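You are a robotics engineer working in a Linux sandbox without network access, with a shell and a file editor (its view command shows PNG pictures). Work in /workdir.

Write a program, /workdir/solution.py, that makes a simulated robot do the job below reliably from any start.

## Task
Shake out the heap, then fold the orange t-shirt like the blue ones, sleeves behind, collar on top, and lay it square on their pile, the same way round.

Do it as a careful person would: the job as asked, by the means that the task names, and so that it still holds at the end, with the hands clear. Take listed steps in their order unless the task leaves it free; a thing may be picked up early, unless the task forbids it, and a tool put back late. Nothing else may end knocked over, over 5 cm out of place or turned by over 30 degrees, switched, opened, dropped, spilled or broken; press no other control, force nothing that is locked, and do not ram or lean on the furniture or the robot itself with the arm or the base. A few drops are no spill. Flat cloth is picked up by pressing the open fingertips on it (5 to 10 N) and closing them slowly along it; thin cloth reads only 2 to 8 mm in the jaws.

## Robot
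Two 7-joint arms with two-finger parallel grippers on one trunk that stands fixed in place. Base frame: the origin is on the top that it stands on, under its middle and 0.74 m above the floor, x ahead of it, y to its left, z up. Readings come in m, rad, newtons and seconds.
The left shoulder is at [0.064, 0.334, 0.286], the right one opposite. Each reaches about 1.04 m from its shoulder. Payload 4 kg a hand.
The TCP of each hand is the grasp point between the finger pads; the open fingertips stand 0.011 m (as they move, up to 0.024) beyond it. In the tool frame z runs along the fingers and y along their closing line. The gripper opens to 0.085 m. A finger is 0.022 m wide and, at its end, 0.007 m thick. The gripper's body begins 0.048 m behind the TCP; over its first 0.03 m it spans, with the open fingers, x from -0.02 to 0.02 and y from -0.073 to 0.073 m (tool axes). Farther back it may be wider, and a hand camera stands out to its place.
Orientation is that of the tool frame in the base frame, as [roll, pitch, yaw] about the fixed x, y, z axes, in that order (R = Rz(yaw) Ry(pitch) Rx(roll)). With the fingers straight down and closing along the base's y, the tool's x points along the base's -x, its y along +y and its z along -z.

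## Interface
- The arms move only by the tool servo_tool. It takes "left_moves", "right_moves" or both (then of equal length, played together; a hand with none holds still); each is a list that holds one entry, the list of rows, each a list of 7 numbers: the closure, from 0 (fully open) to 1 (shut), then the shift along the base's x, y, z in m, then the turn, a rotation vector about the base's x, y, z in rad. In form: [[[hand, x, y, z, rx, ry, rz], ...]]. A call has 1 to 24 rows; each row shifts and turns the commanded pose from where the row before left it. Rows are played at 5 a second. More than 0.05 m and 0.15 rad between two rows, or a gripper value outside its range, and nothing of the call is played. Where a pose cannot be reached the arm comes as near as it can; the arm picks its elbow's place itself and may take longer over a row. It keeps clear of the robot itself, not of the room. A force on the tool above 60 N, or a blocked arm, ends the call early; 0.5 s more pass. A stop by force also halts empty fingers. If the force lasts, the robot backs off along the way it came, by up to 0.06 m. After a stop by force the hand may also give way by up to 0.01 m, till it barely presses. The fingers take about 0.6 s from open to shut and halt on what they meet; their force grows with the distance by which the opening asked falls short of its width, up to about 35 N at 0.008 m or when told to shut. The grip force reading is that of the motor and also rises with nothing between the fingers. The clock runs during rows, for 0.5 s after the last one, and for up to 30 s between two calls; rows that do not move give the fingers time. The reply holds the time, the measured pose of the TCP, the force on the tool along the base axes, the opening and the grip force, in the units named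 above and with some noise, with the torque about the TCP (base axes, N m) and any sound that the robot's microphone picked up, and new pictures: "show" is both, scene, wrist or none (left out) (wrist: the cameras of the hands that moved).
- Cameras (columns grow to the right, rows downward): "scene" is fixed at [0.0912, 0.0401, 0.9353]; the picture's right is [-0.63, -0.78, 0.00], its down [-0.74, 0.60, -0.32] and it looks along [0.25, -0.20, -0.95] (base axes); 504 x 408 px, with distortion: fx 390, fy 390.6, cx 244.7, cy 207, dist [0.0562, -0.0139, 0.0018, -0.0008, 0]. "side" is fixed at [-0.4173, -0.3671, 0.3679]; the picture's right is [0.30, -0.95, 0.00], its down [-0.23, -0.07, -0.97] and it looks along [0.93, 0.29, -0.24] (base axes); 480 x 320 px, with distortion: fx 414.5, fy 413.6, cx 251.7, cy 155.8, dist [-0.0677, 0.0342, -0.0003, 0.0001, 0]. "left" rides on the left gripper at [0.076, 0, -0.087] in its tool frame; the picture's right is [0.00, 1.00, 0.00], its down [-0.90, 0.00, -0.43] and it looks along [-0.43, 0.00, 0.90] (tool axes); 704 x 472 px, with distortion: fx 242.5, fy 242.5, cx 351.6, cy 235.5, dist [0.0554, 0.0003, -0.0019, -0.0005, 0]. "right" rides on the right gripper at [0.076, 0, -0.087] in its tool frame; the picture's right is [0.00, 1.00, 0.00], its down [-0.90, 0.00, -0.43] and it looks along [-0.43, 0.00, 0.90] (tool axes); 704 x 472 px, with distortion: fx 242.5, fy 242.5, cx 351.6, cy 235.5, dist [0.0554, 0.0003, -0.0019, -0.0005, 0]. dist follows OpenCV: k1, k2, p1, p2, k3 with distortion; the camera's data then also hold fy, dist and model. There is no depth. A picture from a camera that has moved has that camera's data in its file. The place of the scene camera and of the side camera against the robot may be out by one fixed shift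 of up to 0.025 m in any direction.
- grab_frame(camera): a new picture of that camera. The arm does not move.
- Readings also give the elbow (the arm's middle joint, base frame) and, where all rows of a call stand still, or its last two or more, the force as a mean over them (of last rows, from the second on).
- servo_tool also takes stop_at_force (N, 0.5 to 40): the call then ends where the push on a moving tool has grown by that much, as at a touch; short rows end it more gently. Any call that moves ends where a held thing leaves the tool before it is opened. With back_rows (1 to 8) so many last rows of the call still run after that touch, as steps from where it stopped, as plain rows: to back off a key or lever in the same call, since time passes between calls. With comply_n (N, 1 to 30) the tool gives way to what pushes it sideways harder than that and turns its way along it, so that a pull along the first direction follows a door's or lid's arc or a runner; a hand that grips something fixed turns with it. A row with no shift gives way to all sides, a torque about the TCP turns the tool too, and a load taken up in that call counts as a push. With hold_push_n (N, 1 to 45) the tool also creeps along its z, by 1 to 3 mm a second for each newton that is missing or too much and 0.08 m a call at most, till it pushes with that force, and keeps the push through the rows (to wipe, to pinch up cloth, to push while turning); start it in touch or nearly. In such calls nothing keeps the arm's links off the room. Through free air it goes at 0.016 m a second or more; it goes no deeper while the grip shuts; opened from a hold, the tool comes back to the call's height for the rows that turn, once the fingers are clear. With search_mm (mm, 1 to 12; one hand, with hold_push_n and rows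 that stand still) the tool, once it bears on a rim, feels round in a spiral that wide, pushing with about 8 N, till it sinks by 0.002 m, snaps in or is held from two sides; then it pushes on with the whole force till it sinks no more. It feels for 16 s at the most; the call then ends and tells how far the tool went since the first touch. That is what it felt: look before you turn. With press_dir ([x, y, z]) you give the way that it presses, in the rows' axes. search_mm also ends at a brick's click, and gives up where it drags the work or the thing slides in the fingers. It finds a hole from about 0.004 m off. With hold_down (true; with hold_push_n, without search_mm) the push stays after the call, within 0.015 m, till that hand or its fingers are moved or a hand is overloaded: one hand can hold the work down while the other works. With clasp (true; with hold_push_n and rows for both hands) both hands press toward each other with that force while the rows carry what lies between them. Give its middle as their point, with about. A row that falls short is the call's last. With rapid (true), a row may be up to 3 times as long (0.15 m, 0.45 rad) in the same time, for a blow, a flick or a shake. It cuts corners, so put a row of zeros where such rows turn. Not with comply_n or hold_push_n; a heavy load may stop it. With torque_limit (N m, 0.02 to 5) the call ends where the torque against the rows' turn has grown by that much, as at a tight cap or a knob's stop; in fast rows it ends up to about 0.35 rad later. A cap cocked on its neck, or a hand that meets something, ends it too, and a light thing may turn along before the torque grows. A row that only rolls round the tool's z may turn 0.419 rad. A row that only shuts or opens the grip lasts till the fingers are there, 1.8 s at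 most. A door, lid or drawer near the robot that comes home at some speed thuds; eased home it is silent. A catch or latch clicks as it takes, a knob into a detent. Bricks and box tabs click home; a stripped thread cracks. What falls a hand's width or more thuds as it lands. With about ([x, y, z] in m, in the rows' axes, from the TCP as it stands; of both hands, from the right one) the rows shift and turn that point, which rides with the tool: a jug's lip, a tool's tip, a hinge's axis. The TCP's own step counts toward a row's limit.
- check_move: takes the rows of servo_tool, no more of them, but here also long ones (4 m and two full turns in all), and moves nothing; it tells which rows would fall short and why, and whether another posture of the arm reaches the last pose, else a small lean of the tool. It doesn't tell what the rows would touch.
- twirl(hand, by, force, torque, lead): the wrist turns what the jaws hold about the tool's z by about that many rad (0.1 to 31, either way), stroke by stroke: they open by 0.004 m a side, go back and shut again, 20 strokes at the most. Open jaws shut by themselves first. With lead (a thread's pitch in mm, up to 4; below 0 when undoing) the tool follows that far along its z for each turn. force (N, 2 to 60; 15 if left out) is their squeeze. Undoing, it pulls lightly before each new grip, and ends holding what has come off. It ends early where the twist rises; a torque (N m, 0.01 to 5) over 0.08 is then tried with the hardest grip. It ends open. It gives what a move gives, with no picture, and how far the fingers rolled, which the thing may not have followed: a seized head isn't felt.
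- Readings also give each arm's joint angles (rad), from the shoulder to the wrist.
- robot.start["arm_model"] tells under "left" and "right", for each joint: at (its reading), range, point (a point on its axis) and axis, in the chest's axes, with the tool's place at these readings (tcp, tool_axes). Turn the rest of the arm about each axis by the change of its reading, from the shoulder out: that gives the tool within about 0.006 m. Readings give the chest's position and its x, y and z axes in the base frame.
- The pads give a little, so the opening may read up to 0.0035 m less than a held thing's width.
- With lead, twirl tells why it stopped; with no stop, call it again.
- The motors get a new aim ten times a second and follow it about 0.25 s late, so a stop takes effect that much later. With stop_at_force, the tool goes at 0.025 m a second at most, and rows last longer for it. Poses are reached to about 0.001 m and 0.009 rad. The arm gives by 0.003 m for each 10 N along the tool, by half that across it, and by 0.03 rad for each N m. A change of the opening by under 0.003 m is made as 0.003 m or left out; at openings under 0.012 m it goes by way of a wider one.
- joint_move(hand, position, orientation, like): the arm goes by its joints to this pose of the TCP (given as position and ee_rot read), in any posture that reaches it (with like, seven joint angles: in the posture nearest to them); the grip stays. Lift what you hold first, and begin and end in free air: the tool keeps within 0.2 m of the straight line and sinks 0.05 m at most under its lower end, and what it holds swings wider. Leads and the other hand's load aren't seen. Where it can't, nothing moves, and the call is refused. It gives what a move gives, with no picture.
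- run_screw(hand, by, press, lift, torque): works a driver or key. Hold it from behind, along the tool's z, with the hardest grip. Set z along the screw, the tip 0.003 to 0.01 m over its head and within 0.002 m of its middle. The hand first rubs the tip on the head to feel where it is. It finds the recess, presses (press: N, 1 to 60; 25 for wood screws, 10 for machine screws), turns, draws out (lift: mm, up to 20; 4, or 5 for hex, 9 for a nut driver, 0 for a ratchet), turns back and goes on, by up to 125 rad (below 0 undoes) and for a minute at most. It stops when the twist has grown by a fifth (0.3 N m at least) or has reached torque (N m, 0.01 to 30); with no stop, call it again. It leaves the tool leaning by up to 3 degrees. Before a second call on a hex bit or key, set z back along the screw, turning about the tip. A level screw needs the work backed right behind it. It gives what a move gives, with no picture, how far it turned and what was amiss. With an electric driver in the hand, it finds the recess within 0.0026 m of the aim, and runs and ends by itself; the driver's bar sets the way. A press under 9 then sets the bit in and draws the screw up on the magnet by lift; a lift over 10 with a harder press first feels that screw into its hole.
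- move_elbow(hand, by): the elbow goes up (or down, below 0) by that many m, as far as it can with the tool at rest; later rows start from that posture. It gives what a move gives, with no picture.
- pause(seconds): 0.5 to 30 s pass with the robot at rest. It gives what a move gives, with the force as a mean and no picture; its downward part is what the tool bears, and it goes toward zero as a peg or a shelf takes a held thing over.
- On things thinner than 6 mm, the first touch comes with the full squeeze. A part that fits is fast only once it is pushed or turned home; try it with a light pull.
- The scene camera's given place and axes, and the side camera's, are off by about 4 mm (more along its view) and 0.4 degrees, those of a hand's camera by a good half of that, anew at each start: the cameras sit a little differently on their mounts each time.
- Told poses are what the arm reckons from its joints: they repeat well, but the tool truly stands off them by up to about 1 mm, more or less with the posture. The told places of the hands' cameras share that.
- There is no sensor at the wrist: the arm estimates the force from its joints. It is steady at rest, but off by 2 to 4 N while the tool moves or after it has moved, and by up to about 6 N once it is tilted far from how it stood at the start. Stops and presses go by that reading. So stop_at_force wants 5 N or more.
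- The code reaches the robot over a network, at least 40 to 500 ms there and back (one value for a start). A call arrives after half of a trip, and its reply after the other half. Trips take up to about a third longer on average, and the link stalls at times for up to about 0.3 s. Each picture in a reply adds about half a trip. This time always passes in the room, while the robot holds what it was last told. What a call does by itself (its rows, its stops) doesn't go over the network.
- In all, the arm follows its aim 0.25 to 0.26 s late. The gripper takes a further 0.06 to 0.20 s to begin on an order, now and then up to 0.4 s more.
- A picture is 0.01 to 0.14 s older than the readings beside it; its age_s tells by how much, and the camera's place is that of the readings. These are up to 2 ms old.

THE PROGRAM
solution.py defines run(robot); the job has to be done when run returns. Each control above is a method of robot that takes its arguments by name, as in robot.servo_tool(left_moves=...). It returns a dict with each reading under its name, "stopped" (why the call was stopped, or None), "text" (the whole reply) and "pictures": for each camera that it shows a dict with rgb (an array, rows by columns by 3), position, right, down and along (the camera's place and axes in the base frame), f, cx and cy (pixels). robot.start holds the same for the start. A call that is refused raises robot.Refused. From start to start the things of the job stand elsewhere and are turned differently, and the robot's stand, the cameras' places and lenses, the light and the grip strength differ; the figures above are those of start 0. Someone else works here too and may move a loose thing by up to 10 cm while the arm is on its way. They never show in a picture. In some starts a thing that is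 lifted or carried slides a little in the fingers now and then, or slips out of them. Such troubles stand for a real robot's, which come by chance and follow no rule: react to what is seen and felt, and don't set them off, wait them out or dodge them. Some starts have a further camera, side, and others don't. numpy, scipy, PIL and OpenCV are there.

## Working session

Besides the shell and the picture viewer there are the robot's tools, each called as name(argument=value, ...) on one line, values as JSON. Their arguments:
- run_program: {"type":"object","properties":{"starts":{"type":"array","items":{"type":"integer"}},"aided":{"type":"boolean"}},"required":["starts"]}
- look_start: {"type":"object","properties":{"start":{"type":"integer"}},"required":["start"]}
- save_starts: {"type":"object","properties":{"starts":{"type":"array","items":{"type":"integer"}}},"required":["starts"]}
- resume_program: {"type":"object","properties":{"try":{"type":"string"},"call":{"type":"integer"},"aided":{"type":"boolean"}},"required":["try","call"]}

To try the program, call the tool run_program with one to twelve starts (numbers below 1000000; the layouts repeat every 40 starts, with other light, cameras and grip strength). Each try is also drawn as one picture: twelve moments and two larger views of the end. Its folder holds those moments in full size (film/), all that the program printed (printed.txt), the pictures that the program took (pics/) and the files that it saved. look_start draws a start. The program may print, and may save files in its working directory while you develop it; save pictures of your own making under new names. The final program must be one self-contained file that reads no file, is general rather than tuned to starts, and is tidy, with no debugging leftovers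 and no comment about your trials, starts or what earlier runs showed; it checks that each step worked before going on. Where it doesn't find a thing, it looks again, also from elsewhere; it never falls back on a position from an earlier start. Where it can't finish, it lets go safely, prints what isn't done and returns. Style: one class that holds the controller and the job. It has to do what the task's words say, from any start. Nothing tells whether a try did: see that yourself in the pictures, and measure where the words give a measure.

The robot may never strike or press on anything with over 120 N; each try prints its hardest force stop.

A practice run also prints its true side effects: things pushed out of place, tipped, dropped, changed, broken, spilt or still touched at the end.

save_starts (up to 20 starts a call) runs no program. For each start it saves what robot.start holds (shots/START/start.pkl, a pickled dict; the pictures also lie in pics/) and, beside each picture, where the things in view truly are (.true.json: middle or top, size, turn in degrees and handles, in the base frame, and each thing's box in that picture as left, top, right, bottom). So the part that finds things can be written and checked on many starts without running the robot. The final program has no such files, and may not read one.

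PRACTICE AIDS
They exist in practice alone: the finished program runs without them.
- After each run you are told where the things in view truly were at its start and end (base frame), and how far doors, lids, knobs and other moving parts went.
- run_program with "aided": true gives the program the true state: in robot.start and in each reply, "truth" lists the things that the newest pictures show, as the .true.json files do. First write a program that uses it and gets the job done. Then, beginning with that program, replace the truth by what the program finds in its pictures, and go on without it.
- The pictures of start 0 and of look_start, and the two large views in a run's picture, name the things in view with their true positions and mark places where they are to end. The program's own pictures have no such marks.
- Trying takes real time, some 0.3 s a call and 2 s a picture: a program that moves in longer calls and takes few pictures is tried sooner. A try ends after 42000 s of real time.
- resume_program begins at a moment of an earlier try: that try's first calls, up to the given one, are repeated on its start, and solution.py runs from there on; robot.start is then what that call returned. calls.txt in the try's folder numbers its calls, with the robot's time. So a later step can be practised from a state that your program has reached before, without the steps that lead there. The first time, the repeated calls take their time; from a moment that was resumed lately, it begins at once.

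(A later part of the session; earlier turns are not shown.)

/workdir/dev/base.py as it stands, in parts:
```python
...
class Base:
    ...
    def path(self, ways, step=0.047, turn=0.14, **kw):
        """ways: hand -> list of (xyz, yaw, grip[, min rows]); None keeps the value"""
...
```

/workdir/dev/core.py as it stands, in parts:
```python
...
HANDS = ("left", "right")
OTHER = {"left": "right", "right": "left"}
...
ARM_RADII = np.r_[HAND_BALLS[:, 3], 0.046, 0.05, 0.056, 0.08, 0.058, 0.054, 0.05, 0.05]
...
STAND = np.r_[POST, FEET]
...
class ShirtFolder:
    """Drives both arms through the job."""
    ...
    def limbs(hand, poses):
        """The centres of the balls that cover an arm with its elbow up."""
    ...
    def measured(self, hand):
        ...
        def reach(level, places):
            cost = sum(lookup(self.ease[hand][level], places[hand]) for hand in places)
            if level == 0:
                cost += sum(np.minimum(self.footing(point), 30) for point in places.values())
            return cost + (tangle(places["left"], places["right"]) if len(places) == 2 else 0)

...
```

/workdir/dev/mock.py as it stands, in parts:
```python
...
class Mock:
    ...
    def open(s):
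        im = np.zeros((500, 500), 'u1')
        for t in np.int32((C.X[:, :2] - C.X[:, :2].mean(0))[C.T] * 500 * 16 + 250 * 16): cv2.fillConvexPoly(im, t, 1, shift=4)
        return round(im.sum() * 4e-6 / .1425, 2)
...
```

View /workdir/v/a.png

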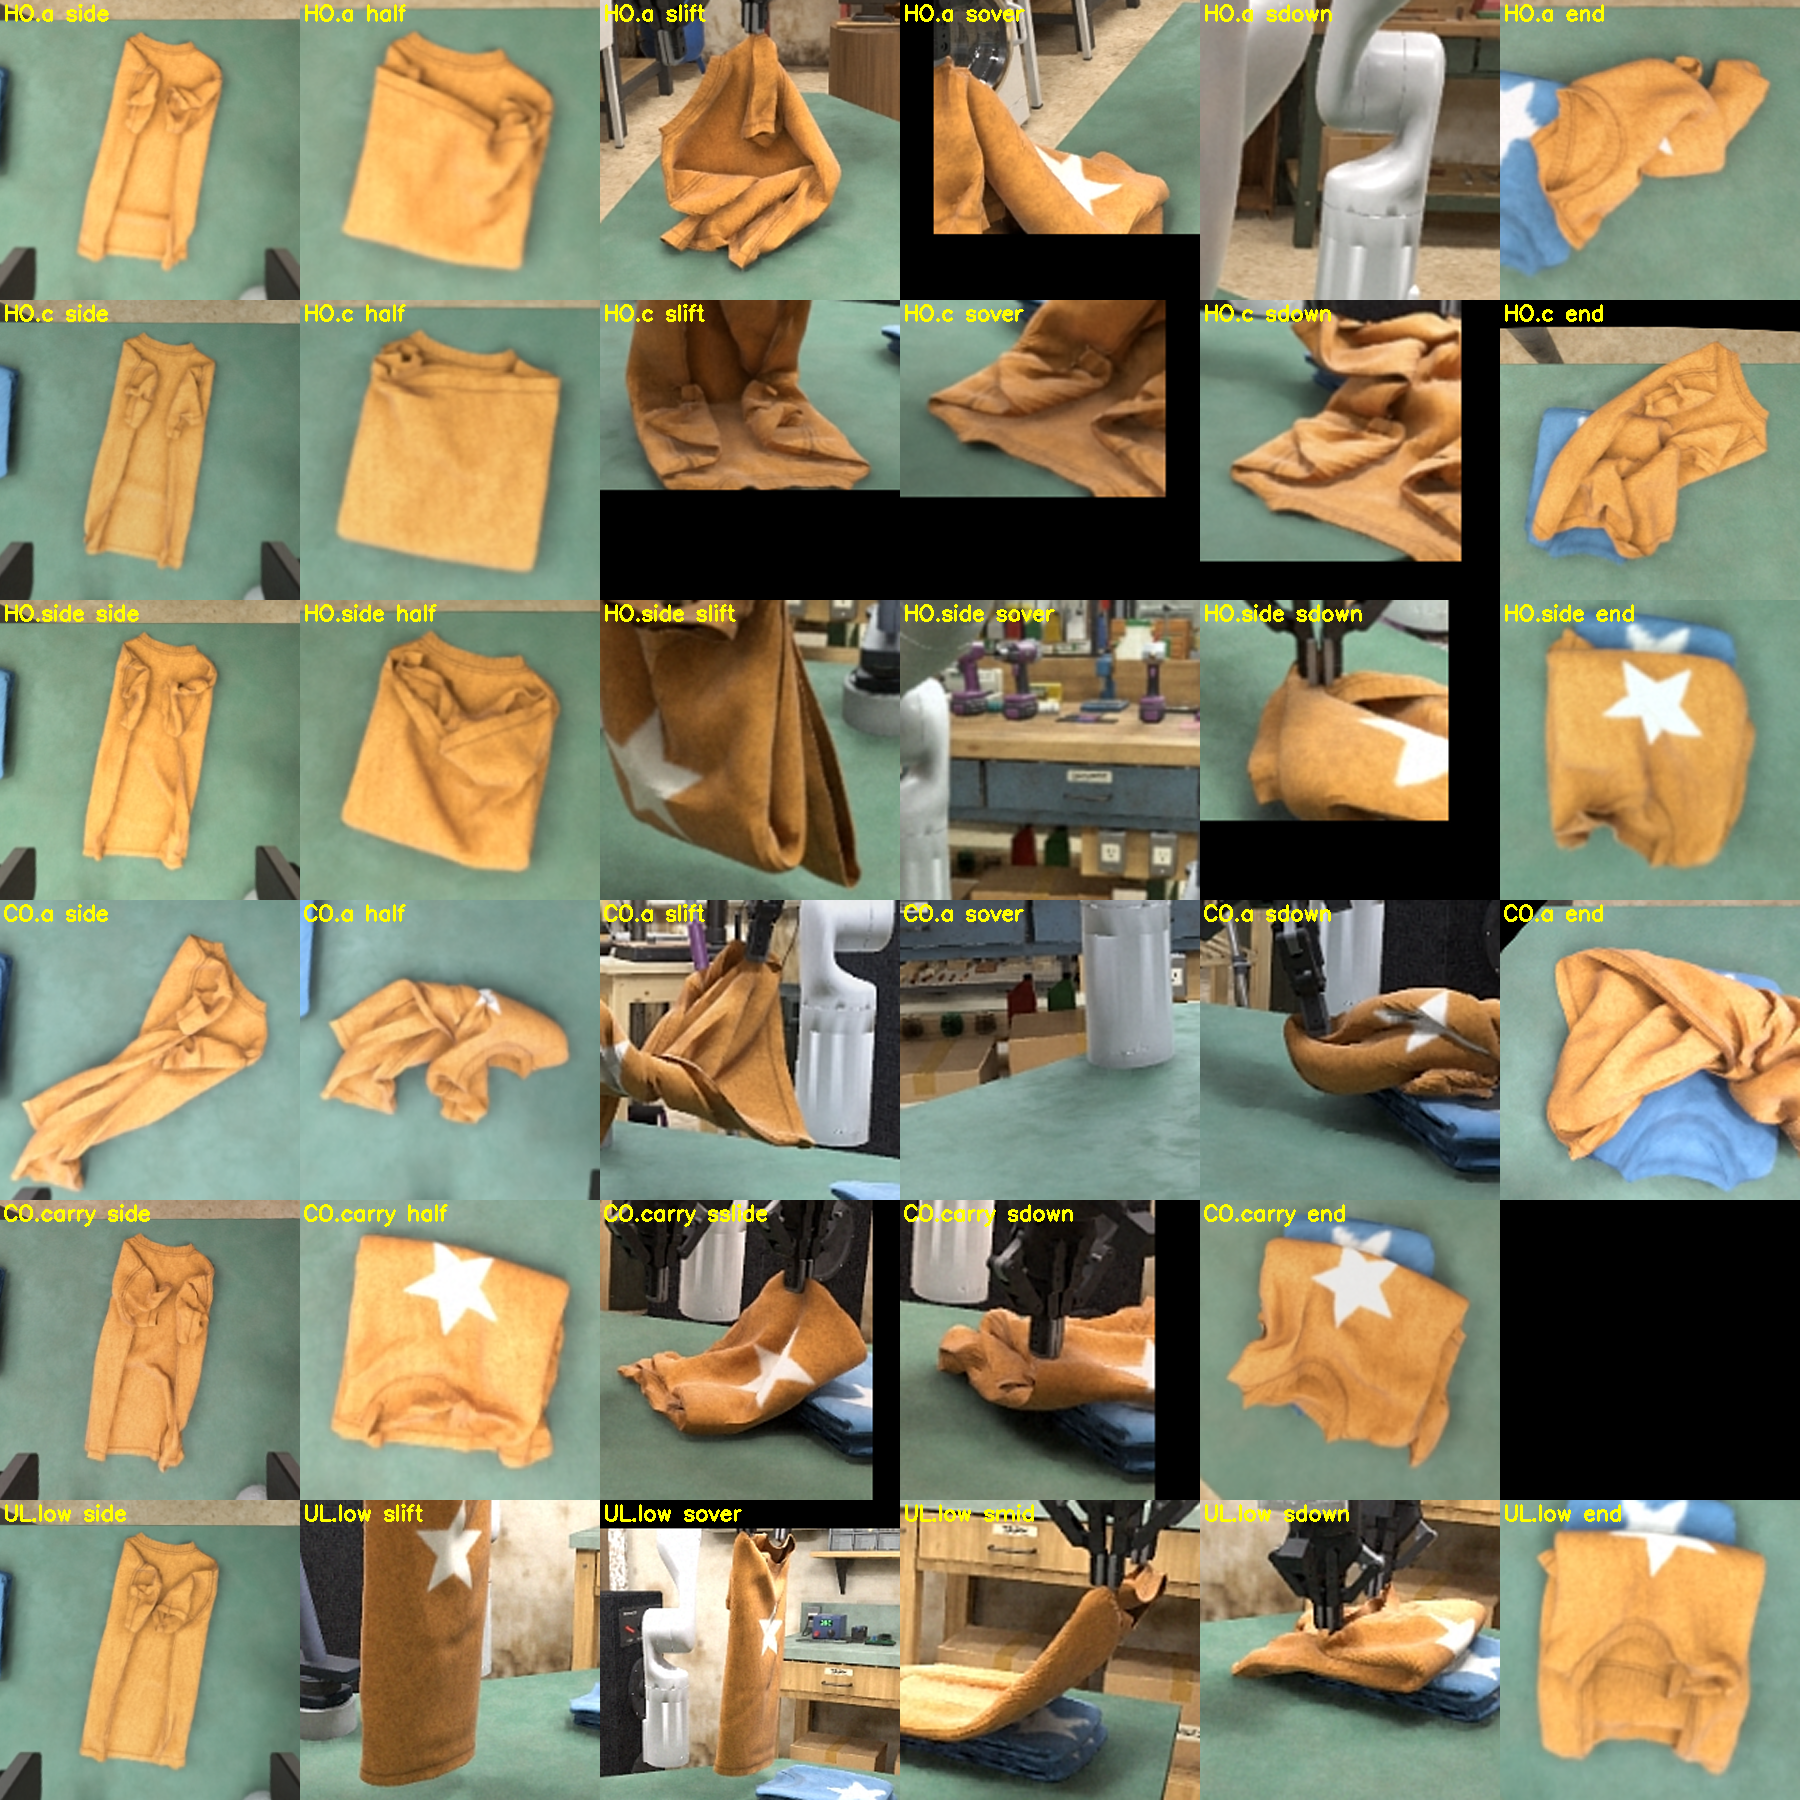

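View /workdir/v/b.png

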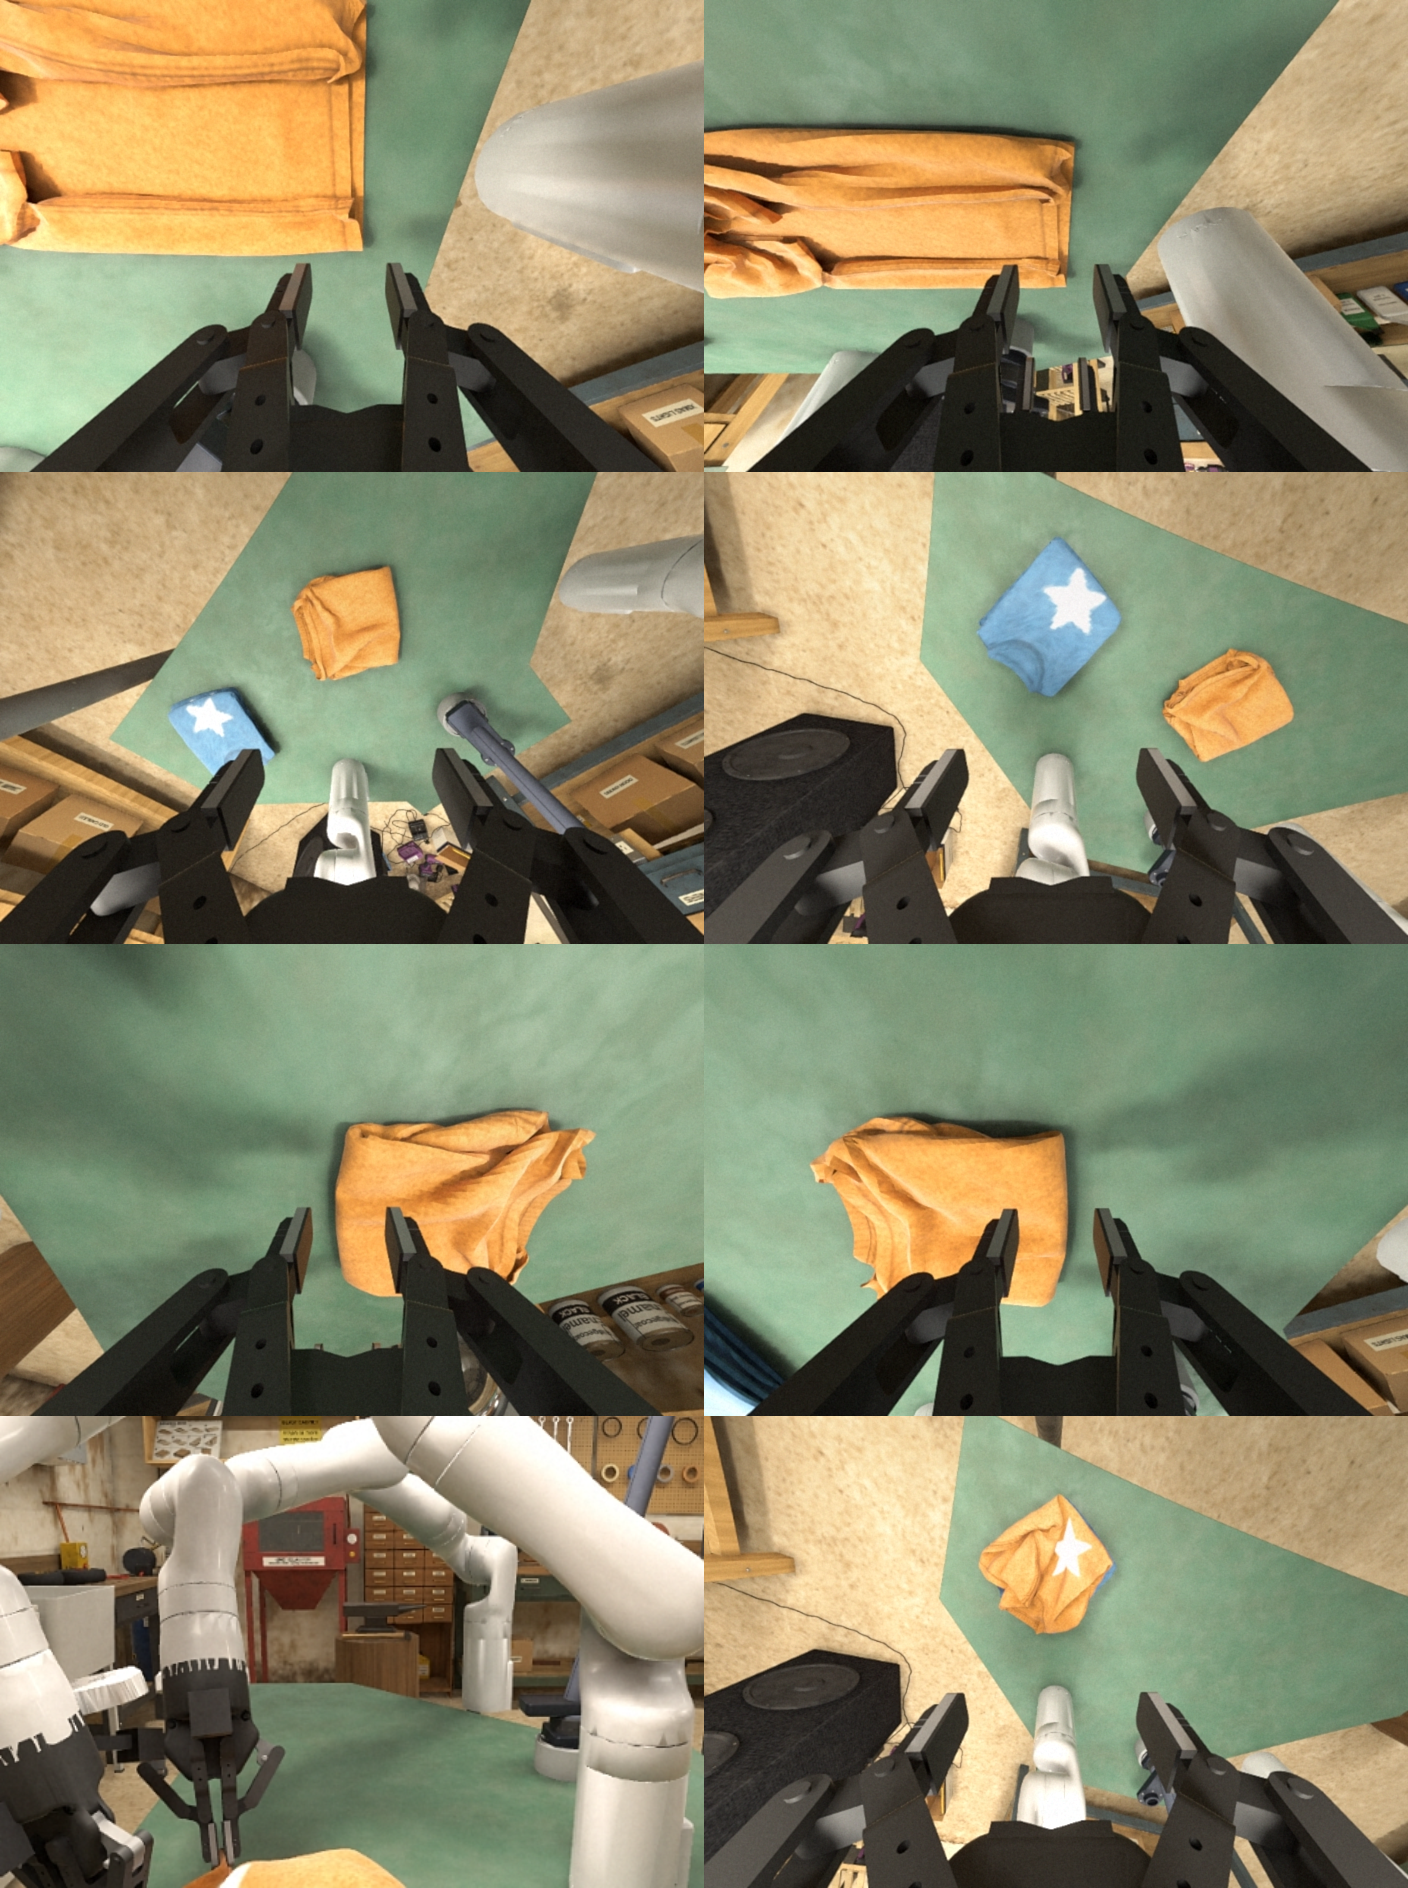

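```bash
cd /workdir; cat > dev/h1.py <<'E'
import pickle,sys,re,glob,collections
C=collections.Counter()
for d in sorted(glob.glob(f'/workdir/runs/{sys.argv[1]}_start*')):
    H=pickle.load(open(d+'/hist.pkl','rb')); n=0
    for i,(k,kw,r) in enumerate(H):
        t=r.get('text','')
        if k=='grab_frame': continue
        L=[l for l in t.split('\n') if not re.match(r'^(t|left_|right_|chest|truth|picture)',l) and l.strip()]
        s=' | '.join(L)
        if re.search('short|reach|clear|limit|block|left the|collid|touch|near',s):
            n+=1
            if n<7: print(d.split('start')[1],i+1,k,s[:420])
E
python3 dev/h1.py 009 | head -70; python3 - <<'E'
import pickle
H=pickle.load(open('/workdir/runs/009_start34/hist.pkl','rb')); print(H[0][2]['text'][:2500]); print(H[0][2].keys())
E
```

```text
1 161 servo_tool right hand out of reach, approached as far as the arm can: row 1 (row 1: joint 6 at its end (1 is at the shoulder); short by 0.005 m and 0.0 rad) | left joints allow a turn about the tool's z of: [2.094, -4.189] | right joints allow a turn about the tool's z of: [0.873, -5.585]
1 180 servo_tool right hand out of reach, approached as far as the arm can: row 1 (row 1: joint 6 at its end (1 is at the shoulder); short by 0.009 m and 0.0 rad) | left joints allow a turn about the tool's z of: [3.491, -2.618] | right joints allow a turn about the tool's z of: [3.84, -2.443]
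1 199 servo_tool right hand out of reach, approached as far as the arm can: row 1 (row 1: joint 6 at its end (1 is at the shoulder); short by 0.008 m and 0.0 rad) | left joints allow a turn about the tool's z of: [3.665, -2.618] | right joints allow a turn about the tool's z of: [4.014, -2.443]
12 32 servo_tool left hand out of reach, approached as far as the arm can: row 2 (row 2: the arm would meet the other arm; short by 0.093 m and 0.279 rad) | left joints allow a turn about the tool's z of: [2.094, 0.0] | right joints allow a turn about the tool's z of: [3.491, -2.443]
12 70 servo_tool right hand out of reach, approached as far as the arm can: row 1 (row 1: joint 6 at its end (1 is at the shoulder); short by 0.018 m and 0.0 rad) | right joints allow a turn about the tool's z of: [1.396, -4.712]
12 111 servo_tool right hand out of reach, approached as far as the arm can: row 1 (row 1: joint 6 at its end (1 is at the shoulder); short by 0.02 m and 0.0 rad) | right joints allow a turn about the tool's z of: [1.571, -4.712]
12 137 servo_tool right hand out of reach, approached as far as the arm can: row 1 (row 1: joint 6 at its end (1 is at the shoulder); short by 0.025 m and 0.0 rad) | right joints allow a turn about the tool's z of: [0.524, -5.585]
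13 26 servo_tool left joints allow a turn about the tool's z of: [4.363, -2.618] | right joints allow a turn about the tool's z of: [3.142, -2.793] | stops so far: 1, the hardest at 71 N | stopped in row 10 (left hand): the force on the tool passed its limit at 71 N (the readings are from after the stop); the commanded pose is now the measured one
13 28 servo_tool left joints allow a turn about the tool's z of: [4.189, -2.793] | right joints allow a turn about the tool's z of: [3.142, -2.793] | stops so far: 2, the hardest at 71 N | stopped in row 4 (left hand): the force on the tool passed its limit at 60 N (the readings are from after the stop); the commanded pose is now the measured one
13 93 servo_tool left hand out of reach, approached as far as the arm can: row 1 (row 1: joint 6 at its end (1 is at the shoulder); short by 0.015 m and 0.0 rad) | left joints allow a turn about the tool's z of: [5.411, -0.698] | stops so far: 2, the hardest at 71 N
20 166 servo_tool left hand out of reach, approached as far as the arm can: row 1 (row 1: the arm would meet the other arm; short by 0.022 m and 0.0 rad) | left joints allow a turn about the tool's z of: [1.745, -2.269] | right joints allow a turn about the tool's z of: [0.175, -2.094]
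29 61 servo_tool left hand out of reach, approached as far as the arm can: row 4 (row 4: the arm would meet the robot's body; short by 0.009 m and 0.0 rad) | left joints allow a turn about the tool's z of: [0.873, -0.698] | right joints allow a turn about the tool's z of: [2.793, -4.712]
29 73 servo_tool left hand out of reach, approached as far as the arm can: row 1 (row 1: the arm would meet the robot's body; short by 0.008 m and 0.0 rad) | left joints allow a turn about the tool's z of: [0.0, -0.349]
29 77 servo_tool left hand out of reach, approached as far as the arm can: row 1 (row 1: the arm would meet the robot's body; short by 0.015 m and 0.0 rad) | left joints allow a turn about the tool's z of: [3.316, -1.047]
29 80 servo_tool left hand out of reach, approached as far as the arm can: row 2 (row 2: the arm would meet the robot's body; short by 0.003 m and 0.0 rad) | left joints allow a turn about the tool's z of: [2.094, -0.175]
29 81 servo_tool left hand out of reach, approached as far as the arm can: row 1 (row 1: the arm would meet the robot's body; short by 0.015 m and 0.0 rad) | left joints allow a turn about the tool's z of: [2.094, -0.175]
3 38 servo_tool right hand out of reach, approached as far as the arm can: row 1 (row 1: joint 6 at its end (1 is at the shoulder); short by 0.012 m and 0.0 rad) | right joints allow a turn about the tool's z of: [2.967, -3.316]
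3 77 servo_tool right hand out of reach, approached as far as the arm can: row 6 (row 6: the arm would meet the robot's body; short by 0.032 m and 0.052 rad) | left joints allow a turn about the tool's z of: [1.745, -5.585] | right joints allow a turn about the tool's z of: [0.0, 0.0]
3 97 servo_tool right hand out of reach, approached as far as the arm can: row 1 (row 1: joint 6 at its end (1 is at the shoulder); short by 0.012 m and 0.0 rad) | right joints allow a turn about the tool's z of: [0.698, -5.411]
3 131 servo_tool right hand out of reach, approached as far as the arm can: row 1 (row 1: joint 6 at its end (1 is at the shoulder); short by 0.012 m and 0.0 rad) | right joints allow a turn about the tool's z of: [0.698, -5.411]
3 161 servo_tool right hand out of reach, approached as far as the arm can: row 1 (row 1: joint 6 at its end (1 is at the shoulder); short by 0.012 m and 0.0 rad) | right joints allow a turn about the tool's z of: [0.698, -5.411]
3 176 servo_tool right hand out of reach, approached as far as the arm can: row 1 (row 1: joint 6 at its end (1 is at the shoulder); short by 0.012 m and 0.0 rad) | right joints allow a turn about the tool's z of: [1.047, -5.061]
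32 79 servo_tool left joints allow a turn about the tool's z of: [6.109, -1.571] | right joints allow a turn about the tool's z of: [1.745, -6.283] | stops so far: 1, the hardest at 72 N | stopped in row 2 (right hand): the force on the tool passed its limit at 72 N (the readings are from after the stop); the commanded pose is now the measured one
32 202 servo_tool right hand out of reach, approached as far as the arm can: row 3 (row 3: joint 6 at its end (1 is at the shoulder); short by 0.009 m and 0.0 rad) | left joints allow a turn about the tool's z of: [1.047, -5.236] | right joints allow a turn about the tool's z of: [1.745, -4.363] | stops so far: 1, the hardest at 72 N
34 1 servo_tool left hand out of reach, approached as far as the arm can: row 7 (row 7: joint 6, 7 at its end (1 is at the shoulder); short by 0.007 m and 0.14 rad) | left joints allow a turn about the tool's z of: [0.0, -6.283] | right joints allow a turn about the tool's z of: [5.411, -1.745]
34 5 servo_tool left hand out of reach, approached as far as the arm can: row 2 (row 2: joint 6, 7 at its end (1 is at the shoulder); short by 0.033 m and 0.332 rad) | left joints allow a turn about the tool's z of: [0.0, -6.283] | right joints allow a turn about the tool's z of: [5.236, -1.92]
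34 7 servo_tool left hand out of reach, approached as far as the arm can: row 2 (row 2: joint 6, 7 at its end (1 is at the shoulder); short by 0.022 m and 0.279 rad) | left joints allow a turn about the tool's z of: [0.0, -6.283] | right joints allow a turn about the tool's z of: [5.236, -1.92]
39 88 servo_tool right hand out of reach, approached as far as the arm can: row 1 (row 1: joint 6 at its end (1 is at the shoulder); short by 0.021 m and 0.0 rad) | right joints allow a turn about the tool's z of: [0.698, -5.411]
39 103 servo_tool right hand out of reach, approached as far as the arm can: row 1 (row 1: joint 6 at its end (1 is at the shoulder); short by 0.018 m and 0.0 rad) | right joints allow a turn about the tool's z of: [1.745, -4.363]
6 61 servo_tool left hand out of reach, approached as far as the arm can: row 10 (row 10: the arm would meet the robot's body; short by 0.015 m and 0.017 rad) | left joints allow a turn about the tool's z of: [2.967, -2.269] | right joints allow a turn about the tool's z of: [4.189, -4.712]
6 140 servo_tool left hand out of reach, approached as far as the arm can: row 10 (row 10: the arm would meet the robot's body; short by 0.017 m and 0.017 rad) | left joints allow a turn about the tool's z of: [2.967, -2.094] | right joints allow a turn about the tool's z of: [4.189, -4.712]
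t: 8.3
left_position: [0.411, 0.3113, 0.3449]
left_ee_rot: [-3.1, 0.092, 1.967]
left_force: [0.9, -0.9, 0.3]
left_moment: [0.24, 0.05, 0.05]
left_grip_width: 0.0853
left_finger_force: 0.0
left_joint angles: [-0.724, 1.112, -2.253, 1.614, 0.939, 2.053, 3.06]
left_elbow: [0.3301, 0.59, 0.477]
left hand out of reach, approached as far as the arm can: row 7 (row 7: joint 6, 7 at its end (1 is at the shoulder); short by 0.007 m and 0.14 rad)
right_position: [0.4016, -0.1345, 0.3481]
right_ee_rot: [3.138, 0.0, 1.833]
right_force: [0.6, 0.4, 1.0]
right_moment: [-0.16, 0.29, -0.16]
right_grip_width: 0.0853
right_finger_force: 0.0
right_joint angles: [0.681, 0.192, 0.206, 1.513, -0.04, 1.438, 1.358]
right_elbow: [0.127, -0.283, 0.699]
left joints allow a turn about the tool's z of: [0.0, -6.283]
right joints allow a turn about the tool's z of: [5.411, -1.745]
chest position: [-0.0, -0.0001, 0.2858]
chest axes: [[1.0, -0.0001, 0.0], [0.0001, 1.0, 0.0], [0.0, 0.0, 1.0]]
dict_keys(['stopped', 'text', 't', 'left_position', 'left_ee_rot', 'left_force', 'left_moment', 'left_grip_width', 'left_finger_force', 'left_joint angles', 'left_elbow', 'left hand out of reach, approached as far as the arm can', 'right_position', 'right_ee_rot', 'right_force', 'right_moment', 'right_grip_width', 'right_finger_force', 'right_joint angles', 'right_elbow', "left joints allow a turn about the tool's z of", "right joints allow a turn about the tool's z of", 'chest position', 'chest axes', 'truth'])
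```

```bash
cd /workdir; cat > dev/h2.py <<'E'
import pickle,sys,re,glob,numpy as np
sys.path.insert(0,'/workdir/dev'); from core import *
F=ShirtFolder.__new__(ShirtFolder)
for d in sorted(glob.glob(f'/workdir/runs/{sys.argv[1]}_start*')):
    H=pickle.load(open(d+'/hist.pkl','rb'))
    for i,(k,kw,r) in enumerate(H):
        t=r.get('text','')
        m=re.search(r"(left|right) hand out of reach.*?\((row.*?(meet|7 at).*)\)",t) or re.search(r"stopped in row \d+ \((left|right) hand\): (the force on the tool passed.{20}|the arm was blocked)",t)
        if m:
            F.reading=r; p={h:F.measured(h) for h in HANDS}; h=m[1]
            b=F.limbs(h,p[h]); g=cdist(b,STAND[:,:3])-ARM_RADII[:,None]-STAND[:,3]; a=np.unravel_index(g.argmin(),g.shape)
            o=F.limbs(OTHER[h],p[OTHER[h]]); g2=cdist(b,o)-ARM_RADII[:,None]-ARM_RADII; a2=np.unravel_index(g2.argmin(),g2.shape)
            print(d.split('start')[1],i+1,h,m[2][:70],p[h][:6].round(2),'\n     q',r[h+'_joint angles'],'elb',r[h+'_elbow'],b[-5].round(2),'stand gap',g.min().round(3),a[0],STAND[a[1]].round(2),'other',g2.min().round(3),a2[0],a2[1],p[OTHER[h]][:6].round(2))
E
python3 dev/h2.py 009; python3 dev/h2.py 008 2>&1 | head; python3 - <<'E'
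import pickle,numpy as np
for s in range(40):
    r=pickle.load(open(f'/workdir/shots/{s}/start.pkl','rb'))
    print(s,r['left_position'],r['left_joint angles'],r['right_position'],r['right_joint angles'])
E
```

```text
12 32 left row 2: the arm would meet the other arm; short by 0.093 m and 0.279 ra [ 0.04 -0.21  0.17 -3.32 -0.12  0.02] 
     q [1.679, 0.648, 0.017, 1.395, 0.124, 1.098, 1.597] elb [0.038, 0.077, 0.6212] [0.03 0.08 0.62] stand gap -0.031 18 [0.06 0.33 0.29 0.06] other 0.038 7 17 [ 0.36 -0.46  0.39  0.08  0.    0.01]
13 26 left the force on the tool passed its limit at 71 N ( [ 0.53  0.27  0.25  0.34  0.06 -0.05] 
     q [-0.281, 0.607, -0.747, 1.374, 0.429, 1.396, -0.817] elb [0.2851, 0.403, 0.634] [0.26 0.3  0.66] stand gap -0.031 18 [0.06 0.33 0.29 0.06] other 0.393 7 9 [ 0.37 -0.24  0.42  0.47  0.    0.  ]
13 28 left the force on the tool passed its limit at 60 N ( [ 0.51  0.3   0.3   0.16  0.07 -0.15] 
     q [-0.323, 0.522, -0.796, 1.353, 0.466, 1.546, -0.628] elb [0.2519, 0.402, 0.6531] [0.22 0.31 0.67] stand gap -0.031 18 [0.06 0.33 0.29 0.06] other 0.36 7 9 [ 0.34 -0.21  0.46  0.54 -0.    0.  ]
20 166 left row 1: the arm would meet the other arm; short by 0.022 m and 0.0 rad [ 0.05  0.14  0.15  0.72  0.09 -0.22] 
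     q [2.627, 0.422, 1.466, 2.374, -0.482, 1.031, -1.525] elb [-0.0889, 0.2331, 0.6667] [0.06 0.26 0.7 ] stand gap -0.031 18 [0.06 0.33 0.29 0.06] other 0.064 7 14 [ 0.32  0.18  0.17  2.2  -0.03  0.17]
29 61 left row 4: the arm would meet the robot's body; short by 0.009 m and 0.0 r [-0.01 -0.03  0.25 -0.53  0.25  0.  ] 
     q [1.171, 0.232, -0.459, 1.859, -0.168, 1.066, -1.011] elb [0.1018, 0.2459, 0.6961] [0.06 0.25 0.7 ] stand gap -0.031 18 [0.06 0.33 0.29 0.06] other 0.175 10 18 [ 0.41 -0.26  0.24 -0.23  0.   -0.  ]
29 73 left row 1: the arm would meet the robot's body; short by 0.008 m and 0.0 r [-0.07 -0.05  0.06 -1.29  0.13 -0.46] 
     q [1.646, 0.848, -0.161, 1.546, -0.106, 1.18, -0.426] elb [0.0422, 0.0151, 0.5651] [0.01 0.02 0.57] stand gap -0.031 18 [0.06 0.33 0.29 0.06] other 0.068 7 18 [ 0.36 -0.5   0.33  0.   -0.    0.  ]
29 77 left row 1: the arm would meet the robot's body; short by 0.015 m and 0.0 r [-0.06 -0.06  0.07 -1.28  0.14 -0.46] 
     q [1.637, 0.843, -0.141, 1.529, -0.115, 1.21, -0.408] elb [0.045, 0.017, 0.566] [0.01 0.02 0.57] stand gap -0.031 18 [0.06 0.33 0.29 0.06] other 0.057 7 18 [ 0.36 -0.5   0.33  0.   -0.    0.  ]
29 80 left row 2: the arm would meet the robot's body; short by 0.003 m and 0.0 r [-0.05 -0.06  0.07 -1.29  0.13 -0.46] 
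     q [1.618, 0.852, -0.147, 1.518, -0.099, 1.216, -0.396] elb [0.05, 0.014, 0.5641] [0.02 0.02 0.57] stand gap -0.031 18 [0.06 0.33 0.29 0.06] other 0.05 7 18 [ 0.36 -0.5   0.33  0.   -0.    0.  ]
29 81 left row 1: the arm would meet the robot's body; short by 0.015 m and 0.0 r [-0.05 -0.06  0.07 -1.29  0.13 -0.46] 
     q [1.618, 0.85, -0.147, 1.52, -0.099, 1.215, -0.396] elb [0.0501, 0.0151, 0.5639] [0.02 0.02 0.57] stand gap -0.031 18 [0.06 0.33 0.29 0.06] other 0.05 7 18 [ 0.36 -0.5   0.33  0.   -0.    0.  ]
3 77 right row 6: the arm would meet the robot's body; short by 0.032 m and 0.052 [ 0.01  0.    0.22 -0.17  0.23  0.31] 
     q [0.817, 0.667, -1.147, 1.709, 0.283, 1.358, -2.199] elb [0.2408, -0.15, 0.6201] [ 0.07 -0.17  0.68] stand gap -0.031 18 [ 0.06 -0.33  0.29  0.06] other 0.09 7 16 [ 0.43  0.08  0.2  -2.93 -0.    0.2 ]
3 209 right row 10: the arm would meet the robot's body; short by 0.033 m and 0.05 [ 0.09 -0.25  0.3   2.8   0.39  0.08] 
     q [0.675, -0.297, 0.054, 2.187, -0.145, 1.62, 2.192] elb [-0.032, -0.4111, 0.688] [-0.04 -0.4   0.69] stand gap -0.031 18 [ 0.06 -0.33  0.29  0.06] other 0.188 7 7 [ 0.43 -0.03  0.33 -0.29  0.    0.  ]
3 212 right row 2: the arm would meet the robot's body; short by 0.052 m and 0.0 r [ 0.08 -0.26  0.3   2.8   0.39  0.08] 
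     q [1.314, -0.393, 0.447, 2.239, -0.094, 1.566, 1.892] elb [0.026, -0.485, 0.6759] [-0.05 -0.41  0.68] stand gap -0.031 18 [ 0.06 -0.33  0.29  0.06] other 0.209 7 7 [ 0.44 -0.02  0.27 -0.29  0.01  0.  ]
3 234 left the arm was blocked [ 0.39  0.12  0.25 -1.59 -0.17  0.21] 
     q [0.48, 0.103, -0.007, 1.99, -0.148, 0.806, 1.194] elb [0.1009, 0.315, 0.7039] [0.1  0.31 0.7 ] stand gap -0.031 18 [0.06 0.33 0.29 0.06] other 0.0 10 10 [ 0.29  0.02  0.22  0.87 -0.2   0.09]
32 79 right the force on the tool passed its limit at 72 N ( [ 0.38 -0.22  0.13 -2.08 -0.1  -0.36] 
     q [-0.176, 0.325, -0.22, 2.293, -0.634, 0.497, -1.55] elb [0.1889, -0.3592, 0.685] [ 0.19 -0.33  0.69] stand gap -0.031 18 [ 0.06 -0.33  0.29  0.06] other 0.014 0 0 [ 0.38 -0.17  0.12  1.3   0.05  0.36]
34 1 left row 7: joint 6, 7 at its end (1 is at the shoulder); short by 0.007 m  [0.41 0.31 0.34 1.97 0.   0.1 ] 
     q [-0.724, 1.112, -2.253, 1.614, 0.939, 2.053, 3.06] elb [0.3301, 0.59, 0.477] [0.1  0.33 0.7 ] stand gap -0.031 18 [0.06 0.33 0.29 0.06] other 0.314 3 8 [ 0.4  -0.13  0.35  1.83 -0.   -0.  ]
34 5 left row 2: joint 6, 7 at its end (1 is at the shoulder); short by 0.033 m  [0.41 0.31 0.35 1.97 0.   0.1 ] 
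     q [-0.723, 1.108, -2.253, 1.614, 0.937, 2.054, 3.06] elb [0.3299, 0.5899, 0.4779] [0.1  0.33 0.7 ] stand gap -0.031 18 [0.06 0.33 0.29 0.06] other 0.374 3 8 [ 0.42 -0.2   0.34  1.53 -0.   -0.01]
34 7 left row 2: joint 6, 7 at its end (1 is at the shoulder); short by 0.022 m  [ 0.41  0.31  0.34  1.96 -0.    0.1 ] 
     q [-0.726, 1.11, -2.258, 1.627, 0.939, 2.049, 3.061] elb [0.3301, 0.5908, 0.477] [0.1  0.33 0.7 ] stand gap -0.031 18 [0.06 0.33 0.29 0.06] other 0.434 3 8 [ 0.43 -0.25  0.34  1.27  0.   -0.  ]
6 61 left row 10: the arm would meet the robot's body; short by 0.015 m and 0.01 [ 0.01 -0.06  0.07 -0.92  0.02 -0.3 ] 
     q [1.482, 0.744, -0.265, 1.688, 0.14, 1.03, -0.881] elb [0.0909, 0.0481, 0.5968] [0.04 0.05 0.6 ] stand gap -0.031 18 [0.06 0.33 0.29 0.06] other 0.103 7 18 [ 0.3  -0.45  0.06 -0.92 -0.11 -0.19]
6 140 left row 10: the arm would meet the robot's body; short by 0.017 m and 0.01 [ 0.02 -0.06  0.07 -0.92  0.03 -0.3 ] 
     q [1.497, 0.735, -0.23, 1.691, 0.108, 1.028, -0.845] elb [0.086, 0.05, 0.5989] [0.04 0.05 0.6 ] stand gap -0.031 18 [0.06 0.33 0.29 0.06] other 0.101 7 18 [ 0.3  -0.45  0.06 -0.92 -0.11 -0.18]
192 46 left row 6: the arm would meet the other arm; short by 0.087 m and 0.192 ra [ 0.23  0.09  0.21 -0.96  0.01  0.01] 
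     q [0.202, 0.14, -0.81, 2.089, 0.113, 0.956, -0.117] elb [0.114, 0.3261, 0.7029] [0.08 0.3  0.71] stand gap -0.031 18 [0.06 0.33 0.29 0.06] other -0.021 8 1 [ 0.29 -0.02  0.25  0.82  0.    0.  ]
192 47 left row 2: the arm would meet the other arm; short by 0.046 m and 0.087 ra [ 0.21  0.08  0.18 -0.99  0.03  0.02] 
     q [0.26, 0.218, -0.836, 2.15, 0.168, 0.848, -0.202] elb [0.145, 0.315, 0.698] [0.09 0.28 0.7 ] stand gap -0.031 18 [0.06 0.33 0.29 0.06] other -0.023 8 1 [ 0.28 -0.02  0.22  0.94 -0.01 -0.04]
192 48 left row 1: the arm would meet the other arm; short by 0.033 m and 0.0 rad [ 0.21  0.08  0.18 -0.98  0.03  0.04] 
     q [0.243, 0.206, -0.836, 2.161, 0.148, 0.831, -0.182] elb [0.1412, 0.318, 0.699] [0.09 0.29 0.7 ] stand gap -0.031 18 [0.06 0.33 0.29 0.06] other -0.02 8 1 [ 0.28 -0.02  0.22  0.94 -0.01 -0.05]
232 55 right row 4: the arm would meet the robot's body; short by 0.005 m and 0.035 [ 0.34 -0.    0.23  3.27 -0.27 -0.09] 
     q [2.002, 0.757, 1.702, 1.955, -0.843, 1.101, -3.06] elb [-0.051, -0.0579, 0.5871] [ 0.11 -0.25  0.7 ] stand gap -0.031 18 [ 0.06 -0.33  0.29  0.06] other 0.268 2 2 [ 0.38  0.35  0.25  0.77 -0.19  0.13]
352 36 right the arm was blocked [ 0.22 -0.25  0.37 -1.69  0.03 -0.22] 
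     q [0.312, -0.353, 0.143, 1.951, -0.171, 1.527, -1.866] elb [-0.076, -0.38, 0.681] [-0.08 -0.34  0.68] stand gap -0.031 18 [ 0.06 -0.33  0.29  0.06] other 0.223 3 8 [ 0.22  0.06  0.36 -2.44 -0.01  0.04]
0 [0.4567, -0.0549, 0.3675] [0.768, 0.613, 0.0, 0.81, 0.0, 1.719, 2.374] [0.4235, -0.4627, 0.2818] [0.471, 0.323, 1.101, 1.723, -0.302, 1.279, -2.445]
1 [0.4555, -0.0594, 0.3658] [0.775, 0.621, 0.002, 0.799, -0.002, 1.724, 2.367] [0.3752, -0.4748, 0.3565] [0.009, 0.079, 0.489, 1.625, -0.037, 1.447, -2.658]
2 [0.4756, 0.2628, 0.2665] [-0.374, 0.407, -0.763, 1.606, 0.291, 1.248, 2.7] [0.4417, -0.1276, 0.3054] [0.016, 0.38, -0.682, 1.482, 0.243, 1.363, 2.429]
3 [0.4599, -0.0068, 0.3661] [0.623, 0.527, -0.15, 0.967, 0.077, 1.651, 2.395] [0.4027, -0.584, 0.353] [-0.332, 0.279, 0.428, 1.4, -0.115, 1.487, -2.386]
4 [0.4544, -0.0693, 0.3673] [0.792, 0.641, 0.007, 0.757, -0.003, 1.742, 2.356] [0.4227, -0.4942, 0.3041] [0.216, 0.274, 0.845, 1.63, -0.209, 1.33, -2.482]
5 [0.4349, 0.1488, 0.2844] [0.106, 0.319, -0.463, 1.587, 0.147, 1.271, 2.55] [0.43, -0.1604, 0.338] [-0.133, 0.319, -0.778, 1.473, 0.223, 1.442, 2.494]
6 [0.4543, -0.0694, 0.3659] [0.791, 0.641, 0.005, 0.764, -0.003, 1.738, 2.354] [0.4134, -0.4713, 0.3431] [0.466, 0.244, 1.093, 1.583, -0.216, 1.447, -2.499]
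7 [0.4581, -0.0401, 0.3663] [0.735, 0.583, -0.028, 0.866, 0.016, 1.693, 2.386] [0.3753, -0.5502, 0.3427] [-0.248, 0.178, 0.447, 1.56, -0.077, 1.421, -2.44]
8 [0.452, -0.0856, 0.2781] [0.833, 0.66, 0.044, 1.009, -0.028, 1.473, 2.347] [0.4195, -0.5425, 0.2959] [-0.082, 0.3, 0.614, 1.585, -0.176, 1.312, -2.421]
9 [0.5434, 0.0134, 0.2849] [0.443, 0.7, -0.311, 0.946, 0.199, 1.52, 2.449] [0.4675, -0.385, 0.2913] [0.747, 0.508, 1.37, 1.63, -0.503, 1.421, -2.466]
10 [0.4493, 0.0993, 0.3] [0.173, 0.408, -0.543, 1.429, 0.211, 1.36, 2.419] [0.4813, -0.2528, 0.3184] [-0.576, 0.599, -1.323, 1.45, 0.578, 1.531, 2.419]
11 [0.4564, -0.0513, 0.3668] [0.759, 0.604, -0.014, 0.826, 0.01, 1.712, 2.372] [0.4484, -0.6042, 0.279] [-0.358, 0.429, 0.4, 1.424, -0.169, 1.321, -2.375]
12 [0.4584, -0.0277, 0.3659] [0.719, 0.56, -0.021, 0.906, 0.01, 1.677, 2.409] [0.4554, -0.4901, 0.2579] [0.152, 0.377, 0.757, 1.648, -0.272, 1.223, -2.478]
13 [0.458, -0.0387, 0.3656] [0.641, 0.595, -0.241, 0.864, 0.134, 1.696, 2.318] [0.4146, -0.5241, 0.3338] [-0.016, 0.246, 0.641, 1.531, -0.148, 1.414, -2.478]
14 [0.4599, -0.0176, 0.3673] [0.689, 0.543, -0.051, 0.932, 0.026, 1.667, 2.412] [0.3867, -0.4364, 0.3641] [0.115, 0.068, 0.473, 1.611, -0.031, 1.471, -2.78]
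15 [0.4591, -0.0243, 0.3673] [0.724, 0.553, 0.003, 0.913, -0.002, 1.676, 2.421] [0.3564, -0.4995, 0.3499] [-0.047, 0.066, 0.518, 1.66, -0.035, 1.424, -2.573]
16 [0.453, -0.0774, 0.3658] [0.744, 0.663, -0.159, 0.731, 0.099, 1.752, 2.293] [0.4333, -0.4532, 0.3301] [0.511, 0.305, 1.127, 1.583, -0.278, 1.429, -2.505]
17 [0.3838, 0.2536, 0.3433] [2.189, -0.578, 1.3, 1.712, 0.555, 1.595, 2.22] [0.4337, -0.153, 0.3255] [-0.108, 0.34, -0.771, 1.487, 0.237, 1.408, 2.47]
18 [0.4551, -0.0622, 0.3672] [0.791, 0.627, 0.028, 0.784, -0.016, 1.733, 2.374] [0.3682, -0.4419, 0.3501] [-0.042, 0.035, 0.325, 1.686, -0.01, 1.424, -2.773]
19 [0.4597, -0.0174, 0.3676] [0.707, 0.541, -0.014, 0.934, 0.007, 1.667, 2.424] [0.4746, -0.5644, 0.2758] [-0.168, 0.449, 0.545, 1.433, -0.234, 1.323, -2.417]
20 [0.4565, -0.0533, 0.368] [0.757, 0.609, -0.023, 0.813, 0.014, 1.719, 2.368] [0.3671, -0.5482, 0.3548] [-0.276, 0.155, 0.415, 1.545, -0.063, 1.457, -2.447]
21 [0.4525, -0.0819, 0.3413] [0.834, 0.653, 0.07, 0.82, -0.042, 1.67, 2.358] [0.4064, -0.49, 0.3407] [0.276, 0.209, 0.892, 1.583, -0.166, 1.426, -2.512]
22 [0.4567, -0.0548, 0.3637] [0.75, 0.611, -0.042, 0.826, 0.024, 1.705, 2.361] [0.4188, -0.4336, 0.2575] [0.531, 0.302, 1.054, 1.815, -0.283, 1.189, -2.529]
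23 [0.4568, -0.055, 0.3662] [0.757, 0.613, -0.026, 0.813, 0.016, 1.716, 2.365] [0.4241, -0.6217, 0.2898] [-0.536, 0.393, 0.213, 1.426, -0.084, 1.332, -2.389]
24 [0.4516, 0.085, 0.2568] [0.258, 0.449, -0.452, 1.496, 0.201, 1.244, 2.405] [0.4766, -0.351, 0.2796] [0.74, 0.45, 1.178, 1.635, -0.424, 1.344, -2.639]
25 [0.4575, -0.0449, 0.3674] [0.805, 0.59, 0.117, 0.848, -0.066, 1.707, 2.426] [0.4155, -0.4315, 0.2888] [0.757, 0.433, 1.485, 1.758, -0.443, 1.367, -2.325]
26 [0.4558, -0.0571, 0.3677] [0.766, 0.616, -0.014, 0.803, 0.009, 1.723, 2.367] [0.4502, -0.6025, 0.2611] [-0.368, 0.443, 0.375, 1.463, -0.166, 1.269, -2.382]
27 [0.4572, -0.0515, 0.3671] [0.75, 0.606, -0.024, 0.824, 0.012, 1.712, 2.372] [0.4319, -0.5979, 0.2977] [-0.363, 0.379, 0.391, 1.438, -0.145, 1.354, -2.382]
28 [0.4596, -0.0125, 0.3665] [0.686, 0.531, -0.04, 0.955, 0.019, 1.656, 2.423] [0.4364, -0.6131, 0.2727] [-0.461, 0.415, 0.283, 1.45, -0.117, 1.29, -2.389]
29 [0.5383, -0.074, 0.2913] [0.716, 0.84, 0.052, 0.623, -0.038, 1.679, 2.459] [0.4898, -0.5667, 0.3058] [-0.098, 0.489, 0.684, 1.309, -0.304, 1.447, -2.381]
30 [0.3675, 0.0783, 0.3645] [0.489, 0.213, -0.251, 1.44, 0.054, 1.494, 2.403] [0.4775, -0.26, 0.3386] [-0.609, 0.599, -1.381, 1.414, 0.585, 1.593, 2.424]
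31 [0.4515, -0.0854, 0.2739] [0.627, 0.698, -0.412, 1.009, 0.26, 1.48, 2.171] [0.3666, -0.4954, 0.338] [-0.079, 0.089, 0.468, 1.672, -0.04, 1.389, -2.592]
32 [0.4591, 0.0094, 0.3672] [0.646, 0.494, -0.054, 1.014, 0.024, 1.635, 2.45] [0.4512, -0.4499, 0.2874] [0.333, 0.325, 0.86, 1.637, -0.251, 1.299, -2.573]
33 [0.4411, 0.1294, 0.2583] [0.003, 0.421, -0.693, 1.593, 0.281, 1.229, 2.391] [0.4665, -0.2787, 0.339] [-0.696, 0.599, -1.447, 1.456, 0.595, 1.595, 2.435]
34 [0.4291, 0.3338, 0.2893] [-0.951, 0.524, -1.428, 1.702, 0.529, 1.386, 2.578] [0.3759, -0.0168, 0.2826] [0.738, 0.349, -0.056, 1.51, 0.019, 1.283, 2.346]
35 [0.4588, -0.029, 0.3675] [0.733, 0.562, 0.005, 0.897, -0.003, 1.682, 2.414] [0.3486, -0.5212, 0.368] [-0.246, 0.072, 0.377, 1.592, -0.028, 1.482, -2.517]
36 [0.4576, -0.0478, 0.3674] [0.757, 0.599, -0.002, 0.833, 0.003, 1.71, 2.382] [0.4129, -0.6294, 0.3147] [-0.459, 0.379, 0.372, 1.381, -0.136, 1.408, -2.313]
37 [0.3689, -0.0738, 0.3364] [0.93, 0.48, 0.026, 1.134, -0.012, 1.529, 2.236] [0.3825, -0.4965, 0.3454] [0.058, 0.129, 0.623, 1.616, -0.075, 1.421, -2.569]
38 [0.536, -0.0885, 0.2685] [0.737, 0.862, 0.054, 0.648, -0.04, 1.632, 2.438] [0.4227, -0.4751, 0.3423] [0.335, 0.246, 0.934, 1.553, -0.197, 1.445, -2.532]
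39 [0.4597, -0.0064, 0.3659] [0.578, 0.534, -0.243, 0.965, 0.124, 1.655, 2.363] [0.4277, -0.3983, 0.3327] [0.853, 0.372, 1.461, 1.634, -0.372, 1.473, -2.505]
```

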